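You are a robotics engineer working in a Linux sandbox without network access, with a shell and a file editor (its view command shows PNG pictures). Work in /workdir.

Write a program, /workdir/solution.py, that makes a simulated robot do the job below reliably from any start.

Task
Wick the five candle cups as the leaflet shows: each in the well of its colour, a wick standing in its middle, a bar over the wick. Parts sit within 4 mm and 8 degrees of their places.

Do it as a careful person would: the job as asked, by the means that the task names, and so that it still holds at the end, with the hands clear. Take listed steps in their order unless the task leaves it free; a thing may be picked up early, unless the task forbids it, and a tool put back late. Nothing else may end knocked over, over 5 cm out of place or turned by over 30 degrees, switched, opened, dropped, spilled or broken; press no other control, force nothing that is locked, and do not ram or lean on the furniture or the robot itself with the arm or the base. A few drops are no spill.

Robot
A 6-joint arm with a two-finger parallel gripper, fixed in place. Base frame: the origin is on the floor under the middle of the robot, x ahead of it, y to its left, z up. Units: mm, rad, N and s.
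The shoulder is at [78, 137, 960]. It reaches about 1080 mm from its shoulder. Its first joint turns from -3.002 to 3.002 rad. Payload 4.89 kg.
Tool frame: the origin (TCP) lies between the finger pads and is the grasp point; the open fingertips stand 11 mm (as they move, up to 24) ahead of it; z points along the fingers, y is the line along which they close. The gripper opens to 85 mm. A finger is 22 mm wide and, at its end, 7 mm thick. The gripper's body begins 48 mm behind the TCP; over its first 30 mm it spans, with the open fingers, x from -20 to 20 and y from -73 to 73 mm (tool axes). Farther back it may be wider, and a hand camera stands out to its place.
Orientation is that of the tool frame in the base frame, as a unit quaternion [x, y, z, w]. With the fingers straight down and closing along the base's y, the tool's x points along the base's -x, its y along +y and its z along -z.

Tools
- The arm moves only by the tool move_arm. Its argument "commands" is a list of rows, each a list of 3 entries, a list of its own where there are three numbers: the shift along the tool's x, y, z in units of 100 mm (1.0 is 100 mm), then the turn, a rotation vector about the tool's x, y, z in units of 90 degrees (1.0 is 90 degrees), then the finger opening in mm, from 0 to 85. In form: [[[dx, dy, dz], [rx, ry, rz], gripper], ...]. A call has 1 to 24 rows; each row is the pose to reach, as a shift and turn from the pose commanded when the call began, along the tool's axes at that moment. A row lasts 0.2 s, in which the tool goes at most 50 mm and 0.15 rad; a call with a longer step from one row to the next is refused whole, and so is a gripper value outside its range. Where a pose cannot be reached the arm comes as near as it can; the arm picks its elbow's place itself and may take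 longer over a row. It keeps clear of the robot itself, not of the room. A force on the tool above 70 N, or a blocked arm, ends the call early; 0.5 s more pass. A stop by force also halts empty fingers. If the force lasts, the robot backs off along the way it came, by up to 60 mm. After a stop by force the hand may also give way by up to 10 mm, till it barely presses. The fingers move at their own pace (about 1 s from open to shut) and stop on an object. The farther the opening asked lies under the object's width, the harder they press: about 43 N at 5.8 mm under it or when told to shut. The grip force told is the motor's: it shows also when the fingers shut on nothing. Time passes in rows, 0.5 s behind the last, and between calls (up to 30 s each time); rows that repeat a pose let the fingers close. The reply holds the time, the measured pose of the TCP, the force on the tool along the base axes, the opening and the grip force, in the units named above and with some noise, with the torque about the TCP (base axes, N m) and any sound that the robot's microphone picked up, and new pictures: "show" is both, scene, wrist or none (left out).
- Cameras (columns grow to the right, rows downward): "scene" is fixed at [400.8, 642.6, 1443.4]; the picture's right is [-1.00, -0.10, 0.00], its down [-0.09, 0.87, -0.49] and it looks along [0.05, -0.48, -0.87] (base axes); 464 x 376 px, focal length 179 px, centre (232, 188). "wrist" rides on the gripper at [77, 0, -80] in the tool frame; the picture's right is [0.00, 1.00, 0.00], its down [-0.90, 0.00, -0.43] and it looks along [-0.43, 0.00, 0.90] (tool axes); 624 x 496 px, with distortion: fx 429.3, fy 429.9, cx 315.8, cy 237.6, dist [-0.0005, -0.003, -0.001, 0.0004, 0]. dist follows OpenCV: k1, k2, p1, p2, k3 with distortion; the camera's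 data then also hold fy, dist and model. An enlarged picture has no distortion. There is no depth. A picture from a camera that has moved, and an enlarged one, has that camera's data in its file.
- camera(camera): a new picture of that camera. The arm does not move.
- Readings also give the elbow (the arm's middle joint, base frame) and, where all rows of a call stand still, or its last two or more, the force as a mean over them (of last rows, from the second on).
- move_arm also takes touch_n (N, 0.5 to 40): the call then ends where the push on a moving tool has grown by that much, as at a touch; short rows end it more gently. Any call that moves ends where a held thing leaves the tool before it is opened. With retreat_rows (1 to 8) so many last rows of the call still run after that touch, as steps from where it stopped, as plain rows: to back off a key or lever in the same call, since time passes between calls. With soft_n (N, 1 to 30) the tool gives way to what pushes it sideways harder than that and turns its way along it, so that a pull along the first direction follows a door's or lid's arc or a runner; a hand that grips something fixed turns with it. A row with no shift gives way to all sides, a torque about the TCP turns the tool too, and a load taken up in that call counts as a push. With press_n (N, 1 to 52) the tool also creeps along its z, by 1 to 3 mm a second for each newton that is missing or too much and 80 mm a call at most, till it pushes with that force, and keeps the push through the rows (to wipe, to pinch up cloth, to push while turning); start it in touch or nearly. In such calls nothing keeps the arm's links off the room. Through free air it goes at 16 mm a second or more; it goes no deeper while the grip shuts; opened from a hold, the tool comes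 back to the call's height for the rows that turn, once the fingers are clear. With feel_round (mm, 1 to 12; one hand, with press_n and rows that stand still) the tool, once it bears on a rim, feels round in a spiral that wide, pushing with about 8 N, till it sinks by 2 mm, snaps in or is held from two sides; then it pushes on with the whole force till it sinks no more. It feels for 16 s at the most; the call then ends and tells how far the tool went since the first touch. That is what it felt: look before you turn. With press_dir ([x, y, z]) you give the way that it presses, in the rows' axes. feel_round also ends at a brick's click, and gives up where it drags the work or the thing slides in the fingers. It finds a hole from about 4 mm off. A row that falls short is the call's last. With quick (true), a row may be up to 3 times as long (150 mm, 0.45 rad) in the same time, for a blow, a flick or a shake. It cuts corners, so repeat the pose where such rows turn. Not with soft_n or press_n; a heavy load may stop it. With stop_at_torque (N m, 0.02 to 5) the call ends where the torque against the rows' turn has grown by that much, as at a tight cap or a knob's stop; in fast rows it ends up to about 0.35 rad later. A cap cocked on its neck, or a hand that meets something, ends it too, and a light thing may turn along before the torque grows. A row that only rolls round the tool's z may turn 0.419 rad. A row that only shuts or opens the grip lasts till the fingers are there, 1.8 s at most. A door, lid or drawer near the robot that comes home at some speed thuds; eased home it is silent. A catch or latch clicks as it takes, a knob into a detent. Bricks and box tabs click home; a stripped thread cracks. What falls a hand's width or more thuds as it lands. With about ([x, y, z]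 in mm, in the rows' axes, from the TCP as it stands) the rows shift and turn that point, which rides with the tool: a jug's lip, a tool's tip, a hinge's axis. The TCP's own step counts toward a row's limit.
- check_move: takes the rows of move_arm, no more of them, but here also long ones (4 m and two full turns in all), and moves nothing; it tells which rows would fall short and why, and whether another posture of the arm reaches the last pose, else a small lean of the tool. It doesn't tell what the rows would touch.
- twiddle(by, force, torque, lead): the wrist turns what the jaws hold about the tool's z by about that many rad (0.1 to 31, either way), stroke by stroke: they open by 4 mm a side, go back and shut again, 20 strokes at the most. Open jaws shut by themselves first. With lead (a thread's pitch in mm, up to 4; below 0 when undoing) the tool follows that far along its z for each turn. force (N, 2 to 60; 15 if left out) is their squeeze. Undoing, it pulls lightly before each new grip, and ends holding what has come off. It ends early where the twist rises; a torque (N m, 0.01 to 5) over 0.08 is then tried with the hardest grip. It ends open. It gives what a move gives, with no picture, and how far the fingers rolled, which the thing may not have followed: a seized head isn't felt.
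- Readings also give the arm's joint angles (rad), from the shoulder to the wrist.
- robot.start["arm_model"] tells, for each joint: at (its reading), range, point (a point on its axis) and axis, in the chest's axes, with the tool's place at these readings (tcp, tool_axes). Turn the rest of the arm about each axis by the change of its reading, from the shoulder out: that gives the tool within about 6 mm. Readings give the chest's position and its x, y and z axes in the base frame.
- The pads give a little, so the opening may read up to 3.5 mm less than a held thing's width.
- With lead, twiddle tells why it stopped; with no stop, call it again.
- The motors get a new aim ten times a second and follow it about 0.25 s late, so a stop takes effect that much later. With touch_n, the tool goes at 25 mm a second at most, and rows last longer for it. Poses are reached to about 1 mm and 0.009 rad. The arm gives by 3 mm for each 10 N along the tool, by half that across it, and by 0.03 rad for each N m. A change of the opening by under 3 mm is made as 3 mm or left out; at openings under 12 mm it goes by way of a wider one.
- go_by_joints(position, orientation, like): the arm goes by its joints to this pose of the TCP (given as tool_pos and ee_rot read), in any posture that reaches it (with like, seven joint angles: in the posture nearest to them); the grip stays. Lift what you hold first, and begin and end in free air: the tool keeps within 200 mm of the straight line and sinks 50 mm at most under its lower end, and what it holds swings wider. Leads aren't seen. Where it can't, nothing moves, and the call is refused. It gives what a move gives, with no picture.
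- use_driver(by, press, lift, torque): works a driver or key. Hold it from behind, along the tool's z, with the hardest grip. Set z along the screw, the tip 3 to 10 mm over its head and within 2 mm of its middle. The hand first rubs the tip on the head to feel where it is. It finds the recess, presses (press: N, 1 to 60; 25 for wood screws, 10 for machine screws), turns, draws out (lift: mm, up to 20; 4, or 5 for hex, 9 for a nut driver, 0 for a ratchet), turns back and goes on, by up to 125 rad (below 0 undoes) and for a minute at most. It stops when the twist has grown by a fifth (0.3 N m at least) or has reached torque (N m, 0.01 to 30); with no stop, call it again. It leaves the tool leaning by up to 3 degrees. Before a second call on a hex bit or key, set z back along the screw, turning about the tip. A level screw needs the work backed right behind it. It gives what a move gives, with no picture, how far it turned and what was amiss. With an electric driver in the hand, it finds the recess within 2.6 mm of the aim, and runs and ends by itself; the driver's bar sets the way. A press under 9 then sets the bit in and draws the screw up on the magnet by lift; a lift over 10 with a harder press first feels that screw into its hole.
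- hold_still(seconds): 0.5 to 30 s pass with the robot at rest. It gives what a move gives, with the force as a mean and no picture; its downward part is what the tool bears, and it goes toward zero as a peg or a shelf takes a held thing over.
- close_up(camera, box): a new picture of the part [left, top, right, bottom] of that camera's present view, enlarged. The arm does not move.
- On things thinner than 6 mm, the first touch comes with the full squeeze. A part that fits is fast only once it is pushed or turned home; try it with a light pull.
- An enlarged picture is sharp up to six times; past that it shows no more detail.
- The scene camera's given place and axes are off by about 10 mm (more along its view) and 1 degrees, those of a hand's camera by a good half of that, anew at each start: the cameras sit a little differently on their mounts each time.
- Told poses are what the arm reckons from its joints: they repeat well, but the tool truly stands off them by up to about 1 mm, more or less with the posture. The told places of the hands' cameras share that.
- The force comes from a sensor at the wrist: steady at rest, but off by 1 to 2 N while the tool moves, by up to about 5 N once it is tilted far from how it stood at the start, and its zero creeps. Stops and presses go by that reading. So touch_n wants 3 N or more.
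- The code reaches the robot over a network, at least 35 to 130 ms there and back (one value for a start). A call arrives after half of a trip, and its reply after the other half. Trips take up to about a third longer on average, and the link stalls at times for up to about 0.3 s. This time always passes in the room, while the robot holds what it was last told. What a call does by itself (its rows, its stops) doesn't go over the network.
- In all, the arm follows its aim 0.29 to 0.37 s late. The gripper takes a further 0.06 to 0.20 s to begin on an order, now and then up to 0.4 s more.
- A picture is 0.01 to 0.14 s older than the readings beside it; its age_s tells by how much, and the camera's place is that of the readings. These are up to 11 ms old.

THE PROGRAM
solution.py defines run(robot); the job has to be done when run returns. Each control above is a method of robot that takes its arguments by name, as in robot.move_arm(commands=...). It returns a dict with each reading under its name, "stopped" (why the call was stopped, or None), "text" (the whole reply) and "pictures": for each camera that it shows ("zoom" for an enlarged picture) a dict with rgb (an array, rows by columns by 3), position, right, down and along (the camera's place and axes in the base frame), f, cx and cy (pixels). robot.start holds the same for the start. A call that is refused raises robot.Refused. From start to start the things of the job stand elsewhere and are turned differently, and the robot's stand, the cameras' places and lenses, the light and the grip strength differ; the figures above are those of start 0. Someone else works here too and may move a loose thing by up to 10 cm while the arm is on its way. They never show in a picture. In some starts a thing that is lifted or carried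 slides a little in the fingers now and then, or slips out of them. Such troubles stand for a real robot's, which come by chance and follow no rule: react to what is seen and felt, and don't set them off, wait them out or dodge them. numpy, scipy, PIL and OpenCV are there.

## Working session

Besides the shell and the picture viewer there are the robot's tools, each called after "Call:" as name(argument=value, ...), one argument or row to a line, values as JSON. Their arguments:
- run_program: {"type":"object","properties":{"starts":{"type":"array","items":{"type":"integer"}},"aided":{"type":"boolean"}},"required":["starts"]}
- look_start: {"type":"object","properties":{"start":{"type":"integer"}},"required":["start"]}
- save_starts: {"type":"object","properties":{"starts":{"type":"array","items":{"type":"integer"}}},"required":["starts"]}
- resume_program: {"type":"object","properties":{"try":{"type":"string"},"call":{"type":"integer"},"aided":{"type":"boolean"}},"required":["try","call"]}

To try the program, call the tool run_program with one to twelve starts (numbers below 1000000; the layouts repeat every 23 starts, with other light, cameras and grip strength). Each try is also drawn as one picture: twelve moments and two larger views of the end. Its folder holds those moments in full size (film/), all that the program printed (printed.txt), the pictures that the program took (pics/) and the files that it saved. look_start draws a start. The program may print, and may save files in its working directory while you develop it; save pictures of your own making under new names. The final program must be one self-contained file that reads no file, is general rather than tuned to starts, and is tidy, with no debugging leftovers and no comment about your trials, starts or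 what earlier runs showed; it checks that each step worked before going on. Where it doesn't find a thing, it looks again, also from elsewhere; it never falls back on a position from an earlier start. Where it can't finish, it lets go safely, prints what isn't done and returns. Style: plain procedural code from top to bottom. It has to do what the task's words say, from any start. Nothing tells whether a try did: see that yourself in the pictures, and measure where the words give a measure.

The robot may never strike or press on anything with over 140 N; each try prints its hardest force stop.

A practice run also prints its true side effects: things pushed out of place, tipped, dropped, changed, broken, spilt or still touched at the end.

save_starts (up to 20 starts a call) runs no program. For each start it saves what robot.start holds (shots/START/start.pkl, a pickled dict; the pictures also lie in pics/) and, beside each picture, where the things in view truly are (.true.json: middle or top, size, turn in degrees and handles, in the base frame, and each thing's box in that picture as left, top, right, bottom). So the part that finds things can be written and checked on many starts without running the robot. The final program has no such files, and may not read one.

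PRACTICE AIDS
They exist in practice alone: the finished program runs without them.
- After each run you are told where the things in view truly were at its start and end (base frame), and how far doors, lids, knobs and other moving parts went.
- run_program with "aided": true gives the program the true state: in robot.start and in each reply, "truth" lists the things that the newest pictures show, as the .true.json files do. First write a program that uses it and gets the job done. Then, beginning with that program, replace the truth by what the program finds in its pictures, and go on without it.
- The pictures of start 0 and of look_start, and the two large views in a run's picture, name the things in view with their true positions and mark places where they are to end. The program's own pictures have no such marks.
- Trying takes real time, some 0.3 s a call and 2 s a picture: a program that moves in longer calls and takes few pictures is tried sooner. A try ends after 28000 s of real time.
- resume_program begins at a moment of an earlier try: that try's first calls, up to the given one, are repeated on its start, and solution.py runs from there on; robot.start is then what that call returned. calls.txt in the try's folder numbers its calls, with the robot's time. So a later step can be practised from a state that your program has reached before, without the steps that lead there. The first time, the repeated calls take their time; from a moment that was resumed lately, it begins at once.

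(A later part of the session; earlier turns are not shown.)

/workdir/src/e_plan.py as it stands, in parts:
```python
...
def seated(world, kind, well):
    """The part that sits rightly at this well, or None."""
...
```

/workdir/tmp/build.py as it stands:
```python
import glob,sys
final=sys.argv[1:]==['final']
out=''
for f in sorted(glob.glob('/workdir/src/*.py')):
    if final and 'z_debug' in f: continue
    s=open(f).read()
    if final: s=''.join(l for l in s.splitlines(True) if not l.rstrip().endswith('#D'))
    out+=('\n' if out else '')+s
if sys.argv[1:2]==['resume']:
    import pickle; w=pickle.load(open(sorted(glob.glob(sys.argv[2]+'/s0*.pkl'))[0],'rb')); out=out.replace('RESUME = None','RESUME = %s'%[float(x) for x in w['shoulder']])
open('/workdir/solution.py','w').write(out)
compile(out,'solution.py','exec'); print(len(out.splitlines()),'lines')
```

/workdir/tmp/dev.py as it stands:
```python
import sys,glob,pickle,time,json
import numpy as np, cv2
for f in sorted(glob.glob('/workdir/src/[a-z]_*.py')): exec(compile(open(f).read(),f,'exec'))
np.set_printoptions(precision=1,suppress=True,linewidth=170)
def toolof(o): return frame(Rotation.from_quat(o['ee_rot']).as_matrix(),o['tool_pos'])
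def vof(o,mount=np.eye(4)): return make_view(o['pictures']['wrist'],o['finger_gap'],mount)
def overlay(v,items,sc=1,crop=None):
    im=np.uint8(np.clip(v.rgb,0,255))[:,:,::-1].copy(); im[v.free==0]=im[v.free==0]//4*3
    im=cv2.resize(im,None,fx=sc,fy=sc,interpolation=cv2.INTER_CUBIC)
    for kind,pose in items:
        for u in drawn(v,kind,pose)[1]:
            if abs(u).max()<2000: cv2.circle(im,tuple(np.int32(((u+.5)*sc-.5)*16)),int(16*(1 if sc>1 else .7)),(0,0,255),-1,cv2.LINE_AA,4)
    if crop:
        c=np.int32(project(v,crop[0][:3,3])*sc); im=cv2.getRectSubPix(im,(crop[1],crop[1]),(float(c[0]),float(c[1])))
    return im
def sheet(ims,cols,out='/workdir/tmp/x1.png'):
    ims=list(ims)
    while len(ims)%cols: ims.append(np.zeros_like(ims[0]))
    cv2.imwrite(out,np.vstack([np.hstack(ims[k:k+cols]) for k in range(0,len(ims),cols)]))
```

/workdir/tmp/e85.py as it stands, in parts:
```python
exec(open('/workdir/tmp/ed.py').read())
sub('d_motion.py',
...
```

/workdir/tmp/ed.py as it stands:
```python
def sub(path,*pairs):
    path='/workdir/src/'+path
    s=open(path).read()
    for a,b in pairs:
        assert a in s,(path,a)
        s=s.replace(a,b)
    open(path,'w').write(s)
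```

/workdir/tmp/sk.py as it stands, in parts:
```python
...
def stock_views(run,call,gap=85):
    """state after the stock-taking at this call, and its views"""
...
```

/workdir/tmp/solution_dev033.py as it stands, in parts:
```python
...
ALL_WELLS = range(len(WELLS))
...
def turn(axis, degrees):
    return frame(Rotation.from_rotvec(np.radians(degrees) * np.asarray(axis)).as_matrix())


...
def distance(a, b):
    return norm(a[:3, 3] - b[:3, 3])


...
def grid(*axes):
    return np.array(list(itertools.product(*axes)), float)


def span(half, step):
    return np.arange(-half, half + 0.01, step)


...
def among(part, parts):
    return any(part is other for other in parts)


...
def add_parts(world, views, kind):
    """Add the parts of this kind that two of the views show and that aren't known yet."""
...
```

```bash
cd /workdir && cat src/c_find.py
```

```text
# ---------------------------------------------------------------- finding the parts

MAP_STEP = 1.5
ACCEPT = {"cup": 0.45, "wick": 0.5, "bar": 0.5}
LEAST_PROOF = {"wick": 0.38, "bar": 0.45}


def ground_map(world):
    """A grid of points on the ground, over the board and the table around it."""
    x, y = np.meshgrid(span(570, MAP_STEP), np.arange(-390, 280, MAP_STEP))
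    points = carry(world.board, np.dstack([x, y, 0 * x]))
    points[..., 2] = ground(world, points)
    return points


def open_ground(world, points):
    """Which points of a map are taken up neither by the surroundings nor by a known part."""
    bodies = surroundings(world) + [solid(part.pose, (0, 0, 45), 26) for part in world.parts if part.kind == "cup"]
    return np.all([gap_to(body, points) > body.margin for body in bodies], axis=0)


def map_of(views, points, layer):
    """The mean of layer(view, pixels) over the views that show each point of a grid."""
    total, count = 0, 0
    for view in views:
        pixels = project(view, points)
        free = sample(view.free, pixels, cv2.INTER_NEAREST)[..., None]
        total, count = total + np.atleast_3d(layer(view, pixels)) * free, count + free
    return np.float32(total / np.maximum(count, 1.3))


def peaks(values, count, least, spacing):
    """The cells of a map's highest local maxima."""
    rows, columns = np.nonzero((values >= cv2.dilate(values, np.ones((spacing, spacing)))) & (values > least))
    order = np.argsort(-values[rows, columns])[:count]
    return list(zip(rows[order], columns[order]))


def stroke(degrees, length, along=0.0, across=0.0):
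    """A filter that averages a map over a line at this heading and offset."""
    kernel = np.zeros((55, 55), np.float32)
    points = carry(turn(Z, degrees), grid(along + span(length / 2, 0.5), [across], [0]))
    columns, rows = np.int32(np.round(27 + points[:, :2] / MAP_STEP)).T
    np.add.at(kernel, (rows, columns), 1 / len(points))
    return kernel


def has_colour(rgb, label):
    """Where a picture has a label's colour; yellow is judged strictly, to tell it from wood."""
    (hue, saturation), (tint, vivid) = hue_and_saturation(rgb), hue_and_saturation(label)
    leeway, share = (6, 0.8) if 30 < tint < 70 else (20, 0.6)
    return (hue_gap(hue, tint) < leeway) & (saturation > share * vivid)


def cup_colour(world, views, pose):
    """The number of the well whose label has the colour of the cup at this pose, or None."""
    votes = np.zeros(len(world.colours))
    for view in views:
        edges = outline("cup", carry(inv(pose), view.camera[:3, 3]))
        points = carry(pose, edges[np.hypot(edges[:, 0], edges[:, 1]) > 25, :3] * (0.93, 0.93, 0.97))
        seen = sample(view.rgb, project(view, points))[in_sight(view, points) & unscreened(view, points)]
        if len(seen):
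            votes += [has_colour(seen, label).mean() / len(views) for label in world.colours]
    return int(np.argmax(votes)) if votes.max() > 0.2 else None


def is_lining(rgb):
    """Where a picture has the greyish beige of a cup's inside."""
    hue, saturation = hue_and_saturation(rgb)
    return (saturation < 0.12) | ((saturation < 0.42) & (hue_gap(hue, 42) < 25))


def mouth_up(views, pose):
    """The cup's pose, turned over if its coloured base shows where its mouth should be."""
    vote = 0
    for view in views:
        eye = carry(inv(pose), view.camera[:3, 3])
        end = carry(pose, ring(np.sign(eye[2]) * 27.5 * Z, 9, 12)[:, :3])
        if abs(unit(eye)[2]) > 0.3 and (in_sight(view, end) & unscreened(view, end)).all():
            vote += unit(eye)[2] * (is_lining(sample(view.rgb, project(view, end))).mean() - 0.5)
    log('     mouth vote %.2f of %d' % (vote, len(views))) #D
    return pose if vote > -0.1 else pose @ turn(Y, 180)


def cup_seeds(world, views):
    """Guessed poses of cups, and shifts to try on them, at patches that have a label's colour."""
    seeds = [part.pose[:3, 3] for part in world.parts if part.kind == "cup"]
    known = len(seeds)
    for view, label in itertools.product(views, world.colours):
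        mask = np.uint8(has_colour(view.rgb, label)) & view.free
        mask = cv2.morphologyEx(mask, cv2.MORPH_CLOSE, np.ones((5, 5), np.uint8))
        for contour in cv2.findContours(mask, cv2.RETR_EXTERNAL, cv2.CHAIN_APPROX_SIMPLE)[0]:
            centre, sides, _ = cv2.minAreaRect(contour)
            spot = on_level(view, [centre], world.board[2, 3] + 33)[0]
            scale = (spot - view.camera[:3, 3]) @ view.camera[:3, 2] / view.lens[0, 0]
            local = carry(inv(world.board), spot)
            if (40 < min(sides) * scale and max(sides) * scale < 125 and abs(local[0]) < 570
                    and -390 < local[1] < 260 and all(norm(spot - seed) > 14 for seed in seeds)):
                seeds.append(spot)
    for seed in seeds[known:]:
        place = shift(seed[0], seed[1], ground(world, seed) + 27)
        guesses = ([place, shift(0, 0, -WELL_DEPTH) @ place]
                   + [shift(0, 0, -3) @ place @ turn(Z, yaw) @ turn(Y, 17) for yaw in range(0, 360, 45)]
                   + [place @ turn(Z, yaw) @ turn(Y, 90) for yaw in range(0, 180, 15)])
        yield guesses, grid(span(15, 3), span(15, 3), [-7, 0, 7])


def wick_seeds(world, views):
    """Guessed poses of wicks, and shifts to try on them: at thin light lines, upright or lying, and in cups."""
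    def thin_and_light(view, pixels):
        light = view.rgb.min(axis=2)
        ridge = cv2.morphologyEx(light, cv2.MORPH_TOPHAT, np.ones((11, 11))) / (0.3 * np.float32(light) + 10)
        return sample(cv2.dilate(np.minimum(ridge, 1), np.ones((2, 2))), pixels)

    points = ground_map(world)
    free = open_ground(world, points)
    levels = [map_of(views, points + height * Z, thin_and_light)[..., 0] for height in (5, 15, 30, 45, 60, 75)]
    for spot in peaks((np.mean(levels[1:], axis=0) + np.min(levels[1:], axis=0)) * free, 12, 0.6, 9):
        yield [shift(*(points[spot] + 40 * Z))], grid(span(4, 1), span(4, 1), [0])
    yaws = np.arange(0, 180, 4)
    lines = np.array([np.uint8(250 * cv2.filter2D(levels[0], -1, stroke(yaw, 70)) + 1) for yaw in yaws])
    standing_out = cv2.GaussianBlur((lines.max(0) - np.median(lines, axis=0)) / 250, (3, 3), 0.4)
    for spot in peaks(standing_out * free, 10, 0.3, 21):
        way = turn(Z, yaws[np.argmax(lines[:, spot[0], spot[1]])] + heading(world.board[:3, 0]))
        place = shift(*(points[spot] + 6 * Z)) @ way
        yield ([shift(0, 0, rise) @ place @ turn(Z, yaw) @ turn(Y, tilt) for yaw in (0, 180)
                for tilt, rise in ((96, 0), (89, 0), (80, 8), (70, 14), (106, 6), (116, 12))],
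               grid(span(15, 1.5), span(3, 1), [-3, 0, 3]) @ way[:3, :3].T)
    for cup in [part for part in world.parts if part.kind == "cup"]:
        foot = cup.pose @ shift(0, 0, CUP_FLOOR - 27.5)
        yield ([foot @ shift(0, 0, 40)] + [foot @ turn(Z, yaw) @ turn(Y, tilt) @ shift(0, 0, 40 + tilt / 6)
                                           for yaw in range(0, 360, 30) for tilt in (8, 18, 28)],
               grid(span(10, 2), span(10, 2), [0]))


def bar_seeds(world, views):
    """Guessed poses of bars, and shifts to try on them: at grey strips of a bar's size, and on cups."""
    def edges_and_greyness(view, pixels):
        flat = sample(np.float32(view.rgb), pixels)
        gx, gy = cv2.Sobel(flat, -1, 1, 0) / 8, cv2.Sobel(flat, -1, 0, 1) / 8
        xx, xy, yy = (gx * gx).sum(2), (gx * gy).sum(2), (gy * gy).sum(2)
        grey = flat.min(2) > 0.66 * flat.max(2)
        return np.dstack([(xx - yy) / (xx + yy + 30), 2 * xy / (xx + yy + 30), grey])

    points, yaws = ground_map(world), np.arange(0, 180, 7.5)
    marks = np.zeros((len(yaws),) + points.shape[:2], np.float32)
    for height in (11, 18):
        cosine, sine, grey = cv2.split(map_of(views, points + height * Z, edges_and_greyness))
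        for k, yaw in enumerate(yaws):
            across = cosine * np.cos(np.radians(2 * yaw)) + sine * np.sin(np.radians(2 * yaw))
            sides = [cv2.filter2D(np.maximum(-across, 0), -1, stroke(yaw, 60, across=y)) for y in (7, -7)]
            ends = cv2.filter2D(np.maximum(across, 0), -1,
                                stroke(yaw + 90, 10, across=32.5) + stroke(yaw + 90, 10, across=-32.5))
            inside = cv2.filter2D(grey, -1, stroke(yaw, 60))
            marks[k] = np.maximum(marks[k], (np.minimum(*sides) + 0.3 * ends) * inside ** 2)
    for spot in peaks(marks.max(0) * open_ground(world, points), 22, 0.25, 11):
        way = turn(Z, yaws[np.argmax(marks[:, spot[0], spot[1]])] + heading(world.board[:3, 0]))
        place = shift(*(points[spot] + 8 * Z)) @ way
        yield ([place @ turn(X, roll) for roll in range(0, 360, 30)]
               + [place @ turn(Y, pitch) @ turn(X, roll)
                  for pitch in (11, -11) for roll in (0, 28, -28, 90, -90, 180)],
               grid(span(6, 2), span(6, 2), span(7.5, 2.5)) @ way[:3, :3].T)
    for cup in [part for part in world.parts if part.kind == "cup"]:
        yield ([cup.pose @ shift(0, 0, height) @ turn(Z, yaw) @ turn(X, roll) for yaw in range(0, 180, 10)
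                for roll, height in ((0, 30), (0, 33), (90, 35.5), (-90, 35.5), (180, 33.5))],
               grid(span(21, 3), span(21, 3), [0]))


def body_points(kind, pose):
    """Points that lie well inside a part's material."""
    if kind == "cup":
        return carry(pose, np.vstack([ring(height * Z, 24, 12)[:, :3] for height in (-12, 0, 12)]))
    return carry(pose, grid([0], [0], span(36, 4)) if kind == "wick" else grid(span(30, 5), [-4, 4], [3]))


def in_a_cup(world, kind, pose):
    return kind == "wick" and any(part.kind == "cup" and distance(part.pose, pose) < 33 for part in world.parts)


def is_covered(world, part):
    """Whether a wick has a bar over it, or a cup has a wick or a bar."""
    return any(KINDS.index(other.kind) > KINDS.index(part.kind) and level_distance(other.pose, part.pose) < 20
               and other.pose[2, 3] > part.pose[2, 3] - 10 for other in world.parts)


def is_possible(world, kind, pose):
    """Whether a part could be at this pose: on something, but not inside anything."""
    points = body_points(kind, pose)
    gaps = np.min([gap_to(body, points) for body in obstacles(world)], axis=0)
    heights = points[:, 2] - ground(world, points)
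    if in_a_cup(world, kind, pose):
        return True
    sunk = np.mean((gaps < -0.5) | (heights < -0.5))
    return sunk < 0.15 and min(gaps.min(), heights.min()) < (22 if kind == "cup" else 13)


def end_for_end(world, views, pose):
    """The best pose of a lying wick along its own line, with the tab at either end but not sunk into the ground."""
    def merit(wick):
        tab = carry(wick, -39.5 * Z)
        sunk = ground(world, tab + grid(span(4, 4), span(4, 4), [0])).min() - (tab[2] - 10)
        return np.mean([sum(proof(world, view, "wick", wick)) for view in views]) - 0.06 * max(0, sunk - 2)

    ways = pose, about_axis(pose[:3, 3], -pose[:3, 2])
    return max((fit(views, "wick", way @ shift(0, 0, along), (3, 3, 2, 2), slack=(3, 3, 3, 0.1, 0.1, 0.1))
                for way in ways for along in span(15, 3)), key=merit)


def settled(world, views, kind, pose, mark, least):
    """A fitted pose and its score, made exact if the part is in a seat, stands flat or lies square."""
    if kind == "wick" and abs(pose[2, 2]) < 0.6 and len(views) > 1 and mark > 0.4:
        pose = end_for_end(world, views, pose)
        return pose, score(views, kind, pose, least)
    place = min((seat(world, kind, well) for well in ALL_WELLS), key=lambda place: distance(place, pose))
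    if distance(place, pose) < 10 and (kind != "cup" or pose[2, 2] > 0):
        tied = best_fit(views, kind, [place], grid(span(2, 1), span(2, 1), [0]), 1.5, least=least, slack=TIED)
        return tied if tied[1] > mark - 0.1 else (pose, mark)
    if kind == "bar":
        roll = (np.degrees(np.arctan2(pose[2, 1], pose[2, 2])) + 45) % 90 - 45
        square, square_mark = best_fit(views, kind, [pose @ turn(X, -roll)], grid(span(3, 1), span(3, 1), [0]), 1.2,
                                       least=least, slack=(2, 2, 0.2, 0.003, 0.003, 0.003))
        return square if abs(roll) < 17 and square_mark > mark - 0.13 else pose, mark
    height = ground(world, pose[:3, 3]) + HALF_HEIGHT[kind]
    if abs(pose[2, 3] - height) < 2.5 and angle(pose[:3, 2], Z) < 2.5:
        pose = shift(*pose[:2, 3], height) @ turn(Z, heading(pose[:3, 0]))
    return pose, mark


def proof(world, view, kind, pose):
    """The shares of a part's ends and of its middle that lie on edges which the jig doesn't account for."""
    found = match(view, kind, pose, 3)
    if not found:
        return 0.0, 0.0
    _, pixels, normals, _ = drawn(view, "jig", world.jig)
    apart = (found.pixels + found.offset[:, None] * found.normals)[:, None] - pixels
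    taken = (abs((apart * normals).sum(2)) < 2) & (norm(apart, axis=2) < 8) & (abs(found.normals @ normals.T) > 0.9)
    support, whole = found.support * ~taken.any(1), outline(kind, carry(inv(pose), view.camera[:3, 3]))[:, :3]
    ends, all_ends = [(abs(points[:, 0]) > 27.5) | (points[:, 2] < -36)
                      for points in (carry(inv(pose), found.points), whole)]
    return support[ends].sum() / max(all_ends.sum(), 1), support[~ends].sum() / max((~all_ends).sum(), 12)


def crosswise_proof(view, bar):
    """The share of a bar's edges across its ends that the picture shows; a long streak has none."""
    found = match(view, "bar", bar, 3)
    if not found:
        return 0.0
    first, last = project(view, carry(bar, [-20 * X, 20 * X]))
    across = (abs(found.normals @ unit(last - first)) > 0.7) & (abs(carry(inv(bar), found.points)[:, 0]) > 20)
    return found.support[across].sum() / max(across.sum(), 12)


def is_convincing(world, views, kind, pose):
    """Whether a wick or a bar is as pale as they are, and two of the views show most of it.

    Of a wick in a cup only the rod counts.
    """
    if kind == "bar" and np.sort([crosswise_proof(view, pose) for view in views])[-2:].mean() < 0.28:
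        return False
    colour = colour_at(views, body_points(kind, pose))
    ends, middles = np.array([proof(world, view, kind, pose) for view in views]).T
    proofs, least = (middles, 0.48) if in_a_cup(world, kind, pose) else (np.sqrt(ends * middles), LEAST_PROOF[kind])
    return colour.min() > 0.6 * colour.max() and np.sort(proofs)[-2:].mean() > least


def views_of(views, point, count=5):
    """The nearest views that show a point."""
    showing = [view for view in views if in_sight(view, point[None])[0]]
    return sorted(showing, key=lambda view: norm(view.camera[:3, 3] - point))[:count]


def forget(world, *parts):
    world.parts = [other for other in world.parts if not among(other, parts)]


def add_parts(world, views, kind):
    """Add the parts of this kind that two of the views show and that aren't known yet."""
    found, bodies = [], obstacles(world)
    for guesses, offsets in {"cup": cup_seeds, "wick": wick_seeds, "bar": bar_seeds}[kind](world, views):
        near = screened(views_of(views, guesses[0][:3, 3]), bodies, guesses[0][:3, 3])
        if len(near) < 2:
            continue
        pose, mark = best_fit(near, kind, guesses, offsets, 2 if kind == "cup" else 1.2, tries=8, least=2)
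        colour = cup_colour(world, near, pose) if kind == "cup" else None
        if colour is not None:
            pose = fit(near, kind, mouth_up(near, pose))
            mark = score(near, kind, pose, least=2)
        pose, mark = settled(world, near, kind, pose, mark, least=2)
        if mark > ACCEPT[kind] and (colour is not None if kind == "cup" else is_convincing(world, near, kind, pose)):
            found.append(Record(kind=kind, pose=pose, mark=mark, colour=colour, failures=0, failed_tools=[]))
    for part in sorted(found, key=lambda part: -part.mark):
        same = [other for other in world.parts if other.kind == kind]
        twins = [other for other in same if kind == "cup" and other.colour == part.colour]
        if (all(distance(part.pose, other.pose) > 13 for other in same) and is_possible(world, kind, part.pose)
                and not any(part.mark < 0.68 or among(twin, found) for twin in twins)):
            forget(world, *twins)
            world.parts.append(part)
```

```bash
cd /workdir && cat src/g_job.py
```

```text
# ---------------------------------------------------------------- taking and setting down

# How far over its seat a part is held for the look before it goes in, and how far over it begins to go in.
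LOOK_HEIGHT = {"cup": 58, "wick": 66, "bar": 52}
ENTRY_HEIGHT = {"cup": WELL_DEPTH, "wick": 48, "bar": CUP_FLOOR + 25}
MOST_FAILURES = 7


def aside(world, tool, way):
    """The pose, shifted level along the fingers' closing line: toward the robot, or below 0 away from it."""
    side = unit(tool[:3, 1] * (1, 1, 0))
    return shift(*side * way * np.copysign(1, side @ (world.shoulder - tool[:3, 3]))) @ tool


def past_bar(world, tool):
    """The pose, shifted across the held bar, so that the camera sees what lies under it."""
    if abs(world.in_hand[1, 0]) < 0.7:
        return aside(world, tool, 32)
    return shift(*-30 * unit(tool[:3, 0] * (1, 1, 0))) @ tool


def approach(world, part, plan, leeway):
    """Go over a part, see it from there and correct the plan; tells whether the plan is still good."""
    world.opening = plan.hold.opening
    rise = extent(part.kind, part.pose)[1] + 16 - underside(world, plan.tool)
    if part.kind == "bar" and part.pose[2, 3] > world.jig[2, 3] + 30:
        rise += 25
    view = travel(world, within_reach(world, backed_off(plan.tool, rise)))
    pose, mark = refit(world, [view], part, part.pose)
    dbg(world, 'pick', view, part.kind, pose, mark, part.pose) #D
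    if mark < ACCEPT[part.kind]:
        raise Trouble(f"a {part.kind} isn't where it was")
    change = twist_of(inv(part.pose) @ pose)
    plan.tool, part.pose = pose @ inv(part.pose) @ plan.tool, pose
    if norm(change[3:5]) > 1:
        raise Trouble(f"a {part.kind} lies the other way round")
    grounded = crowding(world, [], shift(0, 0, 3) @ plan.tool, world.opening) == np.inf
    if norm(change[:3]) > 2.5 * leeway or norm(change[3:]) > 0.1 * leeway or grounded:
        return False
    if not can_pass(world, [plan.tool, within_reach(world, backed_off(plan.tool, 130))]):
        raise Trouble(f"the arm doesn't get at a {part.kind} this way")
    return True


def close_on(world, part, plan):
    """Go down to a part and shut the fingers on it."""
    over = backed_off(plan.tool, world.tool[2, 3] - plan.tool[2, 3] - 6)
    missed = feel_down(world, [over, plan.tool], 4)
    if missed > 2.5:
        raise Trouble(f"the fingers met something on their way to a {part.kind}")
    if world.reply["stopped"]:
        move(world, [shift(0, 0, 1) @ world.tool])
    set_opening(world, plan.hold.width - 7)
    log('  grip missed %.1f gap %.1f force %.0f' % (missed, world.gap, world.reply["grasp_force"]), world.reply["stopped"]) #D
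    if not is_holding(world, plan.hold.width):
        set_opening(world, plan.hold.opening)
        raise Trouble(f"the fingers didn't close on a {part.kind}")


def pick(world, part, well):
    """Take a part, with a hold that suits its way to the well; gives the well, or None if none does."""
    if part.kind == "cup" and abs(part.pose[2, 2]) < 0.7:
        look_for_mouth(world, part)
    for attempt in range(4):
        plan = plan_pick(world, part, well) or plan_pick(world, part, well, tight=True)
        if plan is None:
            raise Trouble(f"no way to hold a {part.kind}")
        log('pick', part.kind, part.pose[:3, 3], 'tilt %d -> well' % angle(part.pose[:3, 2], Z), well, plan.well, 'cost %d grip %d/%d lean %d askew' % (plan.cost, plan.hold.width, plan.hold.opening, lean(plan.tool)), np.degrees(twist_of(plan.hold.approach @ inv(plan.hold.pose))[3:])) #D
        try:
            if approach(world, part, plan, leeway=1 + attempt / 2):
                close_on(world, part, plan)
                break
            if attempt == 3:
                raise Trouble(f"the views of a {part.kind} don't agree")
        except Trouble:
            part.failed_tools.append(plan.tool)
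            raise
    forget(world, part)
    part.failed_tools, error = [], (inv(world.tool) @ plan.tool)[:3, 3]
    world.held, world.hold, world.in_hand = part, plan.hold, shift(error[0], 0, error[2]) @ inv(plan.hold.pose)
    return plan.well


def find_held(world, view):
    """The held part's pose in the tool's frame, or None; it may have slid or swung between the pads."""
    kind, expected = world.held.kind, view.tool @ world.in_hand
    pivot, axes = view.tool @ shift(0, 0, fingertip(world.gap) - 7), view.tool[:3, :3].T
    pose = fit([view], kind, expected, slack=(1, 1, 0.3, 0.02, 0.02, 0.02) if kind == "wick" else LOOSE)
    mark = score([view], kind, pose) if kind == "wick" and distance(pose, expected) < 1.5 else 0
    for pitches, reach, enough, lead in (((0,), 4, 1, 0.04), (span(48, 6), 14, 0.6, 0.12)):
        if mark < enough:
            guesses = [pivot @ turn(Y, pitch) @ inv(pivot) @ expected for pitch in pitches]
            found = best_fit([view], kind, guesses, grid(span(reach, 1), [0], span(reach, 1)) @ axes, 2,
                             slack=(2, 2, 2, 0.05, 0.05, 0.05))
            if found[1] > mark + lead:
                pose, mark = found
    dbg(world, 'hold', view, kind, pose, mark, expected) #D
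    return inv(view.tool) @ pose if mark > 0.42 else None


def measure_entry(world, view, well, misses):
    """Where the held part has to go in at a well, and where it has to end: two level shifts from its seat.

    One view can't tell for sure that a wick leans, so a bar is aimed at a leaning one only after a miss.
    """
    kind = world.held.kind
    hide_held(world, view)
    place = seat(world, kind, well)
    if kind == "cup":
        views = screened([view], obstacles(world)[1:], place[:3, 3], 200)
        jig, mark = best_fit(views, "jig", [world.jig], grid(span(4, 1), span(4, 1), [0]), 1.5, slack=FLAT)
        entry = end = carry(jig, WELLS[well])
        dbg(world, 'jig', views[0], 'jig', jig, mark, world.jig) #D
    else:
        cup, mark = refit_cup(world, [view], well)
        dbg(world, 'target', view, 'cup', cup, mark, seat(world, "cup", well)) #D
        entry = end = cup[:3, 3]
    if kind == "bar":
        wick, wick_mark = refit_in_cup(world, [view], cup, seated(world, "wick", well))
        dbg(world, 'target', view, 'wick', wick, wick_mark, seated(world, "wick", well).pose) #D
        mark = min(mark, wick_mark)
        if misses == 1 or angle(wick[:3, 2], Z) < 1:
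            entry = carry(wick, 40 * Z)
        if 'truth' in world.reply: end = dbg_offset(world, end) #D
    if mark < 0.35:
        raise Trouble(f"the place for the {kind} isn't as it was")
    return [shift(*(point - place[:3, 3])[:2], 0) for point in (entry, end)]


def insert(world, view, well, goal, misses):
    """Lower the held part into its seat, and tell whether it got there.

    A wick comes down tipped and a little short, and then slides until the tab's low edge meets the wall
    of the recess in the cup's floor.
    """
    kind, hand = world.held.kind, inv(world.in_hand)
    entry, end = [offset @ goal @ shift(-1.7 if kind == "wick" else 0, 0, 0) @ hand
                  for offset in measure_entry(world, view, well, misses)]
    above, near = [shift(0, 0, height) @ entry for height in (LOOK_HEIGHT[kind] - 4, ENTRY_HEIGHT[kind] + 10)]
    move_freely(world, [above, above, near], step=25)
    path = [shift(0, 0, ENTRY_HEIGHT[kind] - 8) @ entry, shift(0, 0, -3) @ end]
    missed = feel_down(world, path, 8 if kind == "cup" else 3) - 3
    log('  put missed %.1f' % missed, 'off', (world.tool[:3, 3] - path[-1][:3, 3])[:2], 'force', world.reply['force'], short(world.reply["stopped"])) #D
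    if missed > (5 if kind == "wick" else 2.5):
        move_freely(world, [shift(0, 0, LOOK_HEIGHT[kind] - missed) @ world.tool], step=20)
        return False
    if kind == "wick":
        home = shift(*3.7 * goal[:2, 0], missed) @ end
        move(world, [home, home], step=1.5, touch_n=4)
        log('  slid off', (world.tool[:3, 3] - home[:3, 3]), 'force', world.reply['force'], short(world.reply["stopped"])) #D
    return True


def shows_wick(world, views, well):
    """Whether one of the views shows the wick of a well standing in its place."""
    wick = seated(world, "wick", well)
    return any(refit_in_cup(world, [view], seat(world, "cup", well), wick)[1] > 0.5 for view in views)


def check_seat(world, part, well):
    """Tell from above whether the part sits rightly, from one side and if in doubt from the other too.

    A bar is measured against its cup and has to have its wick through it; a wick that doesn't show
    there is no longer counted on.
    """
    above, place, views = world.tool, seat(world, part.kind, well), []
    world.opening = 85
    for way in (32, -32):
        views.append(move_freely(world, [aside(world, above, way)], step=12, picture=True))
        if part.kind == "wick":
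            part.pose, mark = refit_in_cup(world, views, seat(world, "cup", well), part)
        else:
            part.pose, mark = refit(world, views, part, place)
        if part.kind == "bar":
            cup, cup_mark = refit_cup(world, views, well)
            if cup_mark > 0.35:
                part.pose = shift(*(place - cup)[:2, 3], 0) @ part.pose
        dbg(world, 'left', views[-1], part.kind, part.pose, mark, place) #D
        threaded = part.kind != "bar" or shows_wick(world, views[-1:], well)
        if threaded and mark > ACCEPT[part.kind] and seated(world, part.kind, well):
            return True
    if part.kind == "bar" and not shows_wick(world, views + close_views(world, well), well):
        forget(world, seated(world, "wick", well))
    return False


def put(world, well):
    """Set the held part into its seat at a well, or else onto the board, and see how it came to rest."""
    part, kind, misses = world.held, world.held.kind, 0
    for attempt in range(8):
        target, goal = plan_put(world, well if attempt < 5 else None)
        hover = shift(0, 0, 40 if target is None else LOOK_HEIGHT[kind]) @ goal @ inv(world.in_hand)
        view = travel(world, past_bar(world, hover) if kind == "bar" and target is not None else hover)
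        if not is_holding(world, world.hold.width):
            raise Trouble(f"the {kind} has slipped out")
        thought, seen = world.in_hand, find_held(world, view)
        if seen is not None:
            world.in_hand, change = seen, twist_of(inv(thought) @ seen)
            if (norm(change[:3]) > 3.5 or norm(change[3:]) > 0.09) and attempt < 7:
                continue
        if target is None:
            feel_down(world, [shift(0, 0, -12) @ goal @ inv(world.in_hand)], 3)
            break
        if seen is None:
            well = None
            continue
        if insert(world, view, target, goal, misses):
            break
        misses += 1
        if misses == 3:
            raise Trouble(f"the {kind} doesn't go in")
    part.pose = world.tool @ world.in_hand
    let_go(world)
    world.parts.append(part)
    move_freely(world, [backed_off(world.tool, 8), aloft(world, world.tool, 12)], step=30)
    if target is None or not check_seat(world, part, target):
        part.failures += 1
        look_around(world, part.pose[:3, 3])


# ---------------------------------------------------------------- the job

def open_wells(world, kind):
    """The wells that are ready for a part of this kind and don't have it yet, the farthest first."""
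    before = KINDS[:KINDS.index(kind)]
    wells = [well for well in ALL_WELLS
             if not seated(world, kind, well) and all(seated(world, other, well) for other in before)]
    return sorted(wells, key=lambda well: carry(inv(world.board) @ world.jig, WELLS[well])[0])


def strays(world, kind, well):
    """The parts at a well that are in the way of one of this kind, the uppermost kind first."""
    return [part for other in KINDS[KINDS.index(kind):][::-1] for part in world.parts
            if part.kind == other and level_distance(part.pose, seat(world, "cup", well)) < 34]


def next_move(world, kind):
    """The part to take next and its well (None: out of the way), or None if there is nothing to be done.

    Parts that gave no trouble go first; among them the high-lying ones, which may rest on others.
    """
    done, choices = [seated(world, kind, well) for well in ALL_WELLS], []
    loose = [part for part in world.parts if part.kind == kind and not among(part, done)]
    for rank, well in enumerate(open_wells(world, kind)):
        suited = [part for part in loose if part.colour in (None, well)]
        for part in strays(world, kind, well)[:1] or suited:
            if part.failures < MOST_FAILURES:
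                remoteness = distance(part.pose, world.jig) - 10 * part.pose[2, 3]
                cost = part.failures + is_covered(world, part), rank, remoteness
                choices.append((cost, part, well if among(part, suited) else None))
    return min(choices, key=lambda choice: choice[0])[1:] if choices else None


def carry_out(world, part, well):
    """Take a part and bring it to a well or out of the way; after a trouble, look and go on."""
    for attempt in range(5):
        try:
            if not world.held:
                well = pick(world, part, well)
            ready = attempt < 2 and well in open_wells(world, part.kind) and not strays(world, part.kind, well)
            put(world, well if ready else None)
        except Trouble as trouble:
            print(f"Looking again: {trouble}")
            log('TROUBLE', world.tool[:3, 3], trouble) #D
            part.failures += 1
            place = world.tool if world.held or world.reply["stopped"] else part.pose
            back_off(world)
            look_around(world, place[:3, 3])
        if not world.held:
            return
    raise Trouble(f"the {part.kind} can't be set down")


def undone(world):
    return [(kind, well) for kind in KINDS for well in ALL_WELLS if not seated(world, kind, well)]


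def do_step(world, kind):
    """Give every well that is ready for it a part of this kind, and check the result."""
    searches = iter((SURVEY + JIG_VIEWS, WIDER_SURVEY, SURVEY + JIG_VIEWS))
    for _ in range(25):
        if not open_wells(world, kind):
            break
        chosen = next_move(world, kind)
        if chosen:
            carry_out(world, *chosen)
            continue
        places = next(searches, None)
        if places is None:
            break
        take_stock(world, look(world, places))
        for well in ALL_WELLS:
            if open_wells(world, kind) and not next_move(world, kind):
                inspect(world, well)
    look_at_jig(world)


def do_job(world):
    """Do the steps in their order; go back to an earlier one if its result doesn't hold."""
    rounds = dict.fromkeys(KINDS, 0)
    while True:
        due = [kind for kind in KINDS if open_wells(world, kind) and rounds[kind] < 3]
        if not due:
            return
        rounds[due[0]] += 1
        do_step(world, due[0])


def withdraw(world):
    """Set down what is still held, and raise the open hand clear of everything."""
    if world.held:
        spot = carry(world.board, free_spot(world, world.held))
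        over = aloft(world, shift(*(spot - (world.tool @ world.in_hand)[:3, 3])[:2], 0) @ world.tool)
        move(world, [aloft(world, world.tool), over])
        feel_down(world, [shift(0, 0, spot[2] - underside(world, world.tool)) @ world.tool], 3)
        let_go(world)
    move(world, [aloft(world, world.tool, 100)], step=25)


def run(robot):
    start = robot.start
    start = dbg_start(robot) #D
    shoulder = np.add(start["chest position"], start["arm_model"]["point"][0])
    world = Record(robot=robot, shoulder=shoulder, camera_place=told_place(start), mount=np.eye(4),
                   offset=np.zeros(3), opening=85, parts=[], held=None)
    take_reply(world, start)
    dbg_begin(world) #D
    try:
        find_workplace(world)
    except (Trouble, robot.Refused) as trouble:
        print(f"Not done: all cups, wicks and bars; {trouble}")
        return
    try:
        do_job(world)
    except (Trouble, robot.Refused) as trouble:
        print(f"Stopped: {trouble}")
    withdraw(world)
    for kind, well in undone(world):
        print(f"Not done: the {kind} at well {well + 1}.")
    dbg_end(world) #D
```

```bash
cd /workdir && cat src/f_look.py
```

```text
# ---------------------------------------------------------------- looking around

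# Places on the board to look at (x, y), each with the hand's yaw and pitch.
SURVEY = [(-290, -20, 150, 0), (-330, -90, 125, 0), (-330, -70, 80, 10), (-250, -80, 100, 20),
          (-130, -150, 125, 10), (-30, -100, 75, 20), (90, -240, 50, 10), (180, -200, 110, 10),
          (270, -150, 60, 10), (300, 40, 35, 0), (350, 100, 60, 0), (330, 80, 90, 0), (300, -10, 125, 0)]
WIDER_SURVEY = [(420, 100, 60, 0), (450, -40, 100, 0), (430, -150, 40, 0), (300, -280, 70, 10), (150, -280, 30, 10),
                (0, -280, 100, 10), (-150, -260, 60, 10), (-320, -220, 130, 10), (-400, -60, 120, 0),
                (-360, 100, 100, 0), (-280, 90, 135, 0), (-100, 20, 60, 0), (120, 0, 110, 0), (260, 120, 70, 0)]
JIG_VIEWS = [(-70, 100, 130, 0), (70, 100, 125, 0), (70, 100, 50, 0), (-70, 100, 55, 0)]


def hide_held(world, view):
    """Mark the pixels that the held part covers."""
    if world.held and world.held.kind != "wick":
        pixels = project(view, carry(view.tool @ world.in_hand, EDGES[world.held.kind][:, :3]))
        cover = cv2.fillConvexPoly(np.zeros_like(view.free), cv2.convexHull(np.int32(pixels)), 1)
        view.free = view.free & (1 - cv2.dilate(cover, np.ones((7, 7), np.uint8)))


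def look(world, places, away=350, height=10):
    """Views of places on the board, past what is held; the hand leans as it must to get there."""
    views, sight = [], CAMERA_PLACE + CAMERA_AXES @ (0.35 * away if world.held else 0, 0, away)
    if not world.held:
        world.opening = 85
    for x, y, yaw, pitch in places:
        target = shift(*carry(world.board, (x, y, height)))
        for leaning in sorted(range(pitch - 50, 41, 10), key=lambda leaning: abs(leaning - pitch)):
            tool = target @ pointing_down(yaw, leaning) @ shift(*-sight)
            if (reach_left(world, tool, ARM_FOLDED) > 20 and room_behind(world, tool) > 5
                    and abs(roll_of(world, tool)) < ROLL_LIMIT
                    and crowding(world, surroundings(world), tool, 85) < np.inf):
                try:
                    views.append(travel(world, aloft(world, tool)))
                    hide_held(world, views[-1])
                except Trouble as trouble:
                    print(f"Leaving out a view: {trouble}")
                    back_off(world)
                break
    return views


def refit(world, views, part, pose, least=1):
    """A part's pose in these views, close to the one expected, and its score."""
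    kind, views = part.kind, screened(views, obstacles(world, part), pose[:3, 3])
    if kind == "cup":
        pose = mouth_up(views, pose)
    guesses = [pose] + [pose @ turn(X, roll) for roll in (10, -10) if kind == "bar"]
    offsets = grid(span(4, 1), span(4, 1), [0] if len(views) == 1 else [-2, 0, 2])
    slack = (3, 3, 0.2 if len(views) == 1 else 3, 0.1, 0.1, 0.1)
    return settled(world, views, kind, *best_fit(views, kind, guesses, offsets, 1.5, least=least, slack=slack), least)


def refit_cup(world, views, well):
    """The pose and the score of the cup that sits in a well."""
    place = seat(world, "cup", well)
    views = screened(views, obstacles(world, seated(world, "cup", well)), place[:3, 3])
    return best_fit(views, "cup", [place], grid(span(4, 1), span(4, 1), [0]), 1.5, slack=FLAT)


def refit_in_cup(world, views, cup, *ignored):
    """The pose and the score of a wick in a cup at this pose: upright, unless a leaning one fits better."""
    upright = shift(*cup[:3, 3] + (CUP_FLOOR + 12.5) * Z)
    views, offsets = screened(views, obstacles(world, *ignored), upright[:3, 3]), grid(span(2, 1), span(2, 1), [0])
    standing = best_fit(views, "wick", [upright], offsets, 1.5, slack=TIED)
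    guesses = [shift(0, 0, tilt / 6) @ tipped(upright, tilt, yaw)
               for tilt in (3, 6, 9) for yaw in range(0, 360, 30)]
    leaning = best_fit(views, "wick", guesses, offsets, 1.5, tries=6, slack=(2, 2, 0.1, 0.05, 0.05, 0.05))
    log('     in cup: standing %.2f leaning %.2f tilt %.0f' % (standing[1], leaning[1], angle(leaning[0][:3, 2], Z))) #D
    return leaning if leaning[1] > standing[1] + 0.1 else standing


def update_jig(world, views):
    """Follow the jig, with what it bears, if it has been moved."""
    views = screened(views_of(views, world.jig[:3, 3]), obstacles(world)[1:], world.jig[:3, 3], 200)
    if len(views) < 2 or score(views, "jig", world.jig, least=2) > 0.4:
        return
    guesses = [world.jig @ turn(Z, yaw) for yaw in span(20, 2)]
    pose, mark = best_fit(views, "jig", guesses, grid(span(110, 5), span(110, 5), [0]), 3, least=2, slack=FLAT)
    log('JIG', pose[:3, 3], mark) #D
    if mark > 0.45:
        for part in world.parts:
            if ground(world, part.pose[:3, 3]) == world.jig[2, 3]:
                part.pose = pose @ inv(world.jig) @ part.pose
        world.jig = pose


def judge(world, views, part):
    """A known part's pose and score in these views; None if they don't show enough of its place.

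    A wick under a bar doesn't show well in any.
    """
    near = views_of(views, part.pose[:3, 3])
    showing = [view for view in screened(near, obstacles(world, part), part.pose[:3, 3])
               if agreement(view, part.kind, part.pose) is not None]
    if len(showing) < 2 or (part.kind == "wick" and is_covered(world, part)):
        return None
    return refit(world, near, part, part.pose, least=2)


def take_stock(world, views, well=None):
    """Bring the list of parts up to date; those in their seats only at a well that the views were taken of."""
    if len(views) < 2:
        return
    update_jig(world, views)
    for kind in KINDS:
        elsewhere = [seated(world, kind, other) for other in ALL_WELLS if other != well]
        for part in [part for part in world.parts if part.kind == kind and not among(part, elsewhere)]:
            seen = judge(world, views, part)
            if seen:
                log('stock', kind, part.pose[:3, 3], '->', seen[0][:3, 3], 'tilt %.1f mark %.2f' % (angle(seen[0][:3, 2], Z), seen[1])) #D
                part.pose, part.mark = seen
                if part.mark < ACCEPT[kind]:
                    forget(world, part)
        if sum(part.kind == kind and part.failures < 3 for part in world.parts + [world.held] if part) < len(WELLS):
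            add_parts(world, views, kind)
    dbg_stock(world, views) #D


def sides_of(world, point, *sides):
    """Places for views of a point; each side is a yaw, counted from the way the arm reaches, and a pitch."""
    x, y, _ = carry(inv(world.board), point)
    return [(x, y, heading(point - world.shoulder) + yaw, pitch) for yaw, pitch in sides]


def look_for_mouth(world, cup):
    """Look along a lying cup from both ends, to tell its mouth from its base."""
    x, y, _ = carry(inv(world.board), cup.pose[:3, 3])
    views = look(world, [(x, y, heading(way * cup.pose[:3, 2]), -15) for way in (1, -1)], away=280, height=25)
    cup.pose = refit(world, views, cup, cup.pose)[0] if views else cup.pose


def close_views(world, well):
    """Views of a well from close by, which show the floor of its cup."""
    places = sides_of(world, seat(world, "cup", well)[:3, 3], (-60, 10), (0, 10), (60, 10))
    return look(world, places, away=230, height=55)


def inspect(world, well):
    """Take stock of a well from close by."""
    log('INSPECT', well) #D
    take_stock(world, close_views(world, well), well)


def in_doubt(world, views, well):
    """Whether these views speak against a part that is thought to sit rightly at a well."""
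    for part in filter(None, [seated(world, kind, well) for kind in KINDS]):
        seen = judge(world, views, part)
        log('  well', well, part.kind, seen and (seen[0][:3, 3] - seat(world, part.kind, well)[:3, 3], 'tilt %.1f mark %.2f' % (angle(seen[0][:3, 2], Z), seen[1]))) #D
        if seen and (seen[1] < 0.55 or not sits_rightly(part.kind, seen[0], seat(world, part.kind, well))):
            return True
    return False


def look_around(world, point):
    """Take stock of what lies around a point, and of the wells near it."""
    views = look(world, sides_of(world, point, (-40, 0), (0, 10), (40, 0)))
    take_stock(world, views)
    for well in ALL_WELLS:
        apart = level_distance(shift(*point), seat(world, "cup", well))
        if apart < 40 or (apart < 120 and in_doubt(world, views, well)):
            inspect(world, well)


def look_at_jig(world):
    """Check that all that has been seated is still in its place."""
    views = look(world, JIG_VIEWS, away=290, height=70)
    take_stock(world, views)
    for well in ALL_WELLS:
        if in_doubt(world, views, well):
            inspect(world, well)


def find_workplace(world):
    """Find the jig, the board, the leaflet and the parts, and how the camera sits on the hand."""
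    for x, y in ((170, 480), (400, 420), (-60, 480), (170, 600), (300, 350)):
        tool = shift(*world.shoulder + (x, y, 150)) @ pointing_down(90, 5)
        first = move_freely(world, swing(world, world.tool, tool), picture=True)
        jig = spot_jig(first)
        if jig is None:
            continue
        world.jig, world.board = jig, facing_robot(jig) @ shift(0, -100, -JIG_SIZE[2])
        world.leaflet = behind(world.board)
        views = [first] + look(world, [(0, 60, 30, 0), (0, 60, 150, 0)])
        world.mount, world.jig = calibrate(views, jig)
        if score(views, "jig", world.jig) < 0.5:
            world.mount = np.eye(4)
            continue
        world.board = find_board(views, world.jig)
        world.leaflet = find_leaflet(views, world.board)
        views += look(world, SURVEY)
        world.mount, world.jig = calibrate(views, world.jig)
        world.board = find_board(views, world.jig)
        world.colours = label_colours(views, world.jig)
        log('jig', world.jig[:3, 3], heading(world.jig[:3, 0]), 'board', world.board[:3, 3], heading(world.board[:3, 0]), 'mount', world.mount[:3, 3], 'leaflet', (inv(world.board) @ world.leaflet)[:3, 3]) #D
        take_stock(world, views)
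        return
    raise Trouble("the jig isn't found")
```

```bash
cd /workdir && cp -r src tmp/src_v10 && python - <<'E'
exec(open('/workdir/tmp/ed.py').read())
sub('c_find.py',('''               + [place @ turn(Y, pitch) @ turn(X, roll)
                  for pitch in (11, -11) for roll in (0, 28, -28, 90, -90, 180)],
               grid(span(6, 2), span(6, 2), span(7.5, 2.5)) @ way[:3, :3].T)''',
'''               + [place @ turn(Z, yaw) @ turn(Y, pitch) @ turn(X, roll)
                  for yaw in (0, 8, -8) for pitch in (12, -12) for roll in (0, 28, -28, 90, -90, 180)],
               grid(span(6, 2), span(6, 2), span(7.5, 2.5)) @ way[:3, :3].T)'''))
E
cat tmp/sk.py; cat tmp/t88.py | head -40; cat src/z_debug.py | head -80
```

```text
exec(open('/workdir/tmp/sv.py').read())
_th={}
def stock_views(run,call,gap=85):
    """state after the stock-taking at this call, and its views"""
    w=W('%s/s%04d.pkl'%(run,call)); im=cv2.imread('%s/d%04d_stock.jpg'%(run,call))
    if run not in _th: _th[run]=[(f,cv2.resize(cv2.imread(f),(39,31),interpolation=cv2.INTER_AREA).astype(float)) for f in pics(run)]
    vs=[]
    for r in range(0,im.shape[0],496):
        for c in range(0,im.shape[1],624):
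            t=im[r:r+496,c:c+624]
            if t.max()<8: continue
            t=cv2.resize(t,(39,31),interpolation=cv2.INTER_AREA).astype(float)
            f=min(_th[run],key=lambda x:np.median(abs(x[1]-t)[2:18,2:-2])+abs(x[1]-t)[2:18,2:-2].mean())[0]
            vs.append(pview(f,w.mount,gap))
    return w,vs
exec(open('/workdir/tmp/sk.py').read())
run='/workdir/runs/035_start201'
true=pickle.load(open(run+'/d0284_pick_bar.pkl','rb'))['pose']
print(true[:3,:3].round(2).tolist(), 'pitch',np.degrees(np.arcsin(true[2,0])),'roll',np.degrees(np.arctan2(true[2,1],true[2,2])))
for call in (139,181,220,249,281):
    w,vs=stock_views(run,call); w.held=None
    w.parts=[p for p in w.parts if distance(p.pose,true)>15]
    near=screened(views_of(vs,true[:3,3]),obstacles(w),true[:3,3])
    if len(near)<2: print(call,'views',len(near)); continue
    pose=fit(near,'bar',true); m=score(near,'bar',pose,2)
    s=settled(w,near,'bar',pose,m,2)
    print(call,len(vs),len(near),'true fit d',(pose-true)[:3,3],'mark %.2f settled %.2f'%(m,s[1]),[round(float(score([v],'bar',pose)),2) for v in near],'conv',is_convincing(w,near,'bar',pose),'poss',is_possible(w,'bar',pose),
      'cross',[round(float(crosswise_proof(v,pose)),2) for v in near],'proof',np.round([np.sqrt(np.prod(proof(w,v,'bar',pose))) for v in near],2).tolist())
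    for k,(g,o) in enumerate(bar_seeds(w,vs)):
        if level_distance(g[0],true)<25:
            pose,mark=best_fit(near,'bar',g,o,1.2,tries=8,least=2)
            print('   seed',k,(g[0]-true)[:3,3],'yaw off %.0f'%angle(g[0][:3,0]*(1,1,0),true[:3,0]*(1,1,0)),'->',(pose-true)[:3,3],'%.2f'%mark)

import pickle, time
np.set_printoptions(precision=1, suppress=True, linewidth=200)
CAP = 1700
RESUME = None
DBG = Record(world=None, n=0, file=None, calls=0)
NAMES = {'cup': 'candle cup', 'wick': 'tabbed wick', 'bar': 'centring bar', 'jig': 'pouring jig'}
def short(s): return None if s is None else s[:40]
def log(*a, quiet=False):
    if DBG.world is None: return
    print('%4d %5.0fs' % (DBG.calls, DBG.world.reply['t']), *a, file=DBG.file, flush=True)
DROPS = dict(cup=0, wick=0, bar=0)
def staged(world, f, k):
    rows = k['commands']
    if not hasattr(DBG, 'rng'):
        DBG.rng = np.random.default_rng(int(abs(world.reply['tool_pos'][0] * 1000 + world.reply['tool_pos'][1] * 10 + world.shoulder[1] * 7777))); DBG.left = dict(DROPS)
    fresh = world.held and getattr(DBG, 'hold', None) is not world.in_hand and getattr(DBG, 'part', None) is not world.held
    if world.held and 'touch_n' not in k and len(rows) > 8 and fresh:
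        DBG.part = world.held
        if DBG.left[world.held.kind] and DBG.rng.random() < 0.5:
            DBG.left[world.held.kind] -= 1
            n = int(DBG.rng.integers(3, 7) if DBG.rng.random() < 0.7 else DBG.rng.integers(3, len(rows) - 1))
            rows = rows[:n] + [[a, b, min(85, world.hold.width + 14)] for a, b, _ in rows[n:n + 2]]
            r = dict(f(commands=rows)); r['stopped'] = 'staged in row %d: the held thing left the tool' % n
            return r
    return f(**k)
def dbg_offset(world, end):
    DBG.bars = getattr(DBG, 'bars', 0) + 1
    if DBG.bars not in (1, 4): return end
    log('STAGED OFFSET'); return end + world.jig[:3, 0] * (3.6 if DBG.bars == 1 else -4.6)
def dbg_start(robot):
    if RESUME is None: return robot.start
    start = dict(robot.move_arm(commands=[[[0, 0, 0], [0, 0, 0], 85]] * 3, show='wrist')); start['arm_model'] = dict(point=[RESUME]); start['chest position'] = np.zeros(3)
    return start
def dbg_begin(world):
    DBG.world = world; DBG.file = open('log.txt', 'w'); robot = world.robot
    class Counting:
        def __getattr__(self, name):
            f = getattr(robot, name)
            if name in ('start', 'Refused'): return f
            def g(*a, **k):
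                DBG.calls += 1
                if world.reply['t'] > CAP: log('CAP'); raise SystemError('cap')
                r = staged(world, f, k) if name == 'move_arm' and 'truth' in world.reply else f(*a, **k)
                if r.get('stopped') and 'as much as was asked' not in r['stopped']: log('STOP', r['stopped'], r['tool_pos'], r['finger_gap'])
                if 'out of reach' in r['text']: log('SHORT', [l for l in r['text'].splitlines() if 'out of reach' in l][0][40:], r['tool_pos'])
                return r
            return g
    world.robot = Counting()
def truth_err(world, kind, pose):
    T = [t for t in world.reply.get('truth') or [] if t['name'] == NAMES[kind]]
    if not T: return ''
    t = min(T, key=lambda t: norm(pose[:3, 3] - t['centre']))
    return 'vs truth %s tilt %.0f/%s' % (pose[:3, 3] - t['centre'], angle(pose[:3, 2], Z), t.get('tilt'))
def picture_of(view, items):
    im = np.uint8(np.clip(view.rgb, 0, 255))[:, :, ::-1].copy(); im[view.free == 0] = im[view.free == 0] // 4 * 3
    for kind, pose, colour in items:
        for u in drawn(view, kind, pose)[1]:
            if abs(u).max() < 2000: cv2.circle(im, tuple(np.int32(u * 16)), 12, colour, -1, cv2.LINE_AA, 4)
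    return im
def keep(view):
    d = dict(vars(view)); d['rgb'] = cv2.imencode('.png', DBG.world.reply['pictures']['wrist']['rgb'])[1]; d['pic'] = {k: v for k, v in DBG.world.reply['pictures']['wrist'].items() if k != 'rgb'}; d['mount'] = DBG.world.mount; d['free'] = cv2.imencode('.png', view.free)[1]; d['spread'] = {}; d['place'] = DBG.world.camera_place; d.pop('tensor'); return d
def dbg(world, name, view, kind, pose, mark, before):
    ch = twist_of(inv(before) @ pose)
    log('   ', name, kind, 'mark %.2f' % mark, 'd', pose[:3, 3] - before[:3, 3], 'rot', np.degrees(ch[3:]), truth_err(world, kind, pose))
    cv2.imwrite('d%04d_%s_%s.jpg' % (DBG.calls, name, kind), picture_of(view, [(kind, pose, (0, 0, 255))]))
    pickle.dump(dict(view=keep(view), kind=kind, pose=pose, before=before, truth=world.reply.get('truth'), jig=world.jig), open('d%04d_%s_%s.pkl' % (DBG.calls, name, kind), 'wb'))
def dbg_stock(world, views):
    log('parts:', ' '.join('%s%s(%d,%d,%d t%d %.2f)' % (p.kind[0], '' if p.colour is None else p.colour, *p.pose[:3, 3], angle(p.pose[:3, 2], Z), p.mark) for p in world.parts))
    ims = [picture_of(v, [(p.kind, p.pose, (0, 0, 255)) for p in world.parts]) for v in views]
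    while len(ims) % 3: ims.append(0 * ims[0])
    cv2.imwrite('d%04d_stock.jpg' % DBG.calls, np.vstack([np.hstack(ims[k:k + 3]) for k in range(0, len(ims), 3)]))
    dbg_state(world)
def dbg_state(world):
    pickle.dump({k: v for k, v in vars(world).items() if k not in ('robot', 'reply')}, open('s%04d.pkl' % DBG.calls, 'wb'))
def dbg_end(world):
    log('END undone', undone(world), 'cpu %.0f' % time.process_time(), 'MB', __import__('resource').getrusage(0).ru_maxrss // 1024); print('end t=%.0f' % world.reply['t'], 'undone', undone(world))
```

```bash
cd /workdir && python tmp/build.py && cat tmp/sv.py | head -30 && cat > tmp/t91.py <<'E'
exec(open('/workdir/tmp/sk.py').read())
import glob,sys
run=sys.argv[1]
calls=sorted(int(f[-8:-4]) for f in glob.glob(run+'/s0*.pkl'))
for call in calls:
    try: w,vs=stock_views(run,call)
    except Exception as e: print(run,call,'skip',e); continue
    if len(vs)<2: continue
    w.held=None
    old=[p for p in w.parts if p.kind=='bar']
    loose=[p for p in old if not any(p is seated(w,'bar',k) for k in ALL_WELLS)]
    w.parts=[p for p in w.parts if not among(p,loose)]
    keep=list(w.parts); t=time.time()
    add_parts(w,vs,'bar')
    new=[p for p in w.parts if not among(p,keep)]
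    extra=[p for p in new if all(distance(p.pose,o.pose)>6 for o in old)]
    print(run[-12:],call,'views',len(vs),'loose',len(loose),'found',len(new),'extra',[(p.pose[:3,3].round().tolist(),round(float(p.mark),2)) for p in extra],'%.0fs'%(time.time()-t),flush=True)
E
nproc; ls -d runs/035_start*/ | sed 's:/$::' | OMP_NUM_THREADS=1 timeout 560 xargs -P 6 -I{} python tmp/t91.py /workdir/{} > tmp/t91.out 2>&1; grep -v "extra \[\]" tmp/t91.out | head -30; wc -l tmp/t91.out; sort -k1,1 tmp/t91.out | awk '{print $NF}' | sort -n | tail -3
```

```text
1988 lines
exec(open('/workdir/tmp/dev.py').read())
def log(*a,**k): pass
PLACE=[CAMERA_PLACE]
def pics(run): return sorted(glob.glob(run+'/pics/*_wrist.png'))[1:]
def pview(f,mount,gap=85):
    p=json.load(open(f[:-4]+'.json')); p['rgb']=cv2.imread(f)[:,:,::-1].copy(); return make_view(p,gap,mount,PLACE[0])
def first_world(run):
    s=sorted(glob.glob(run+'/s0*.pkl'))[0]; return W(s), int(s[-8:-4])
def survey(run,n=12):
    w,call=first_world(run); return w,[pview(f,w.mount) for f in pics(run)[:n]]

def W(f):
    w=Record(**pickle.load(open(f,'rb')))
    if not hasattr(w,'leaflet'): w.leaflet=behind(w.board)
    PLACE[0]=w.camera_place
    return w
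2
035_start209 208 views 6 loose 0 found 3 extra [([539.0, 744.0, 753.0], 0.75), ([558.0, 650.0, 764.0], 0.61), ([552.0, 687.0, 762.0], 0.58)] 62s
035_start201 220 views 17 loose 0 found 1 extra [([631.0, 588.0, 766.0], 0.52)] 88s
48 tmp/t91.out
93s
94s
95s
```

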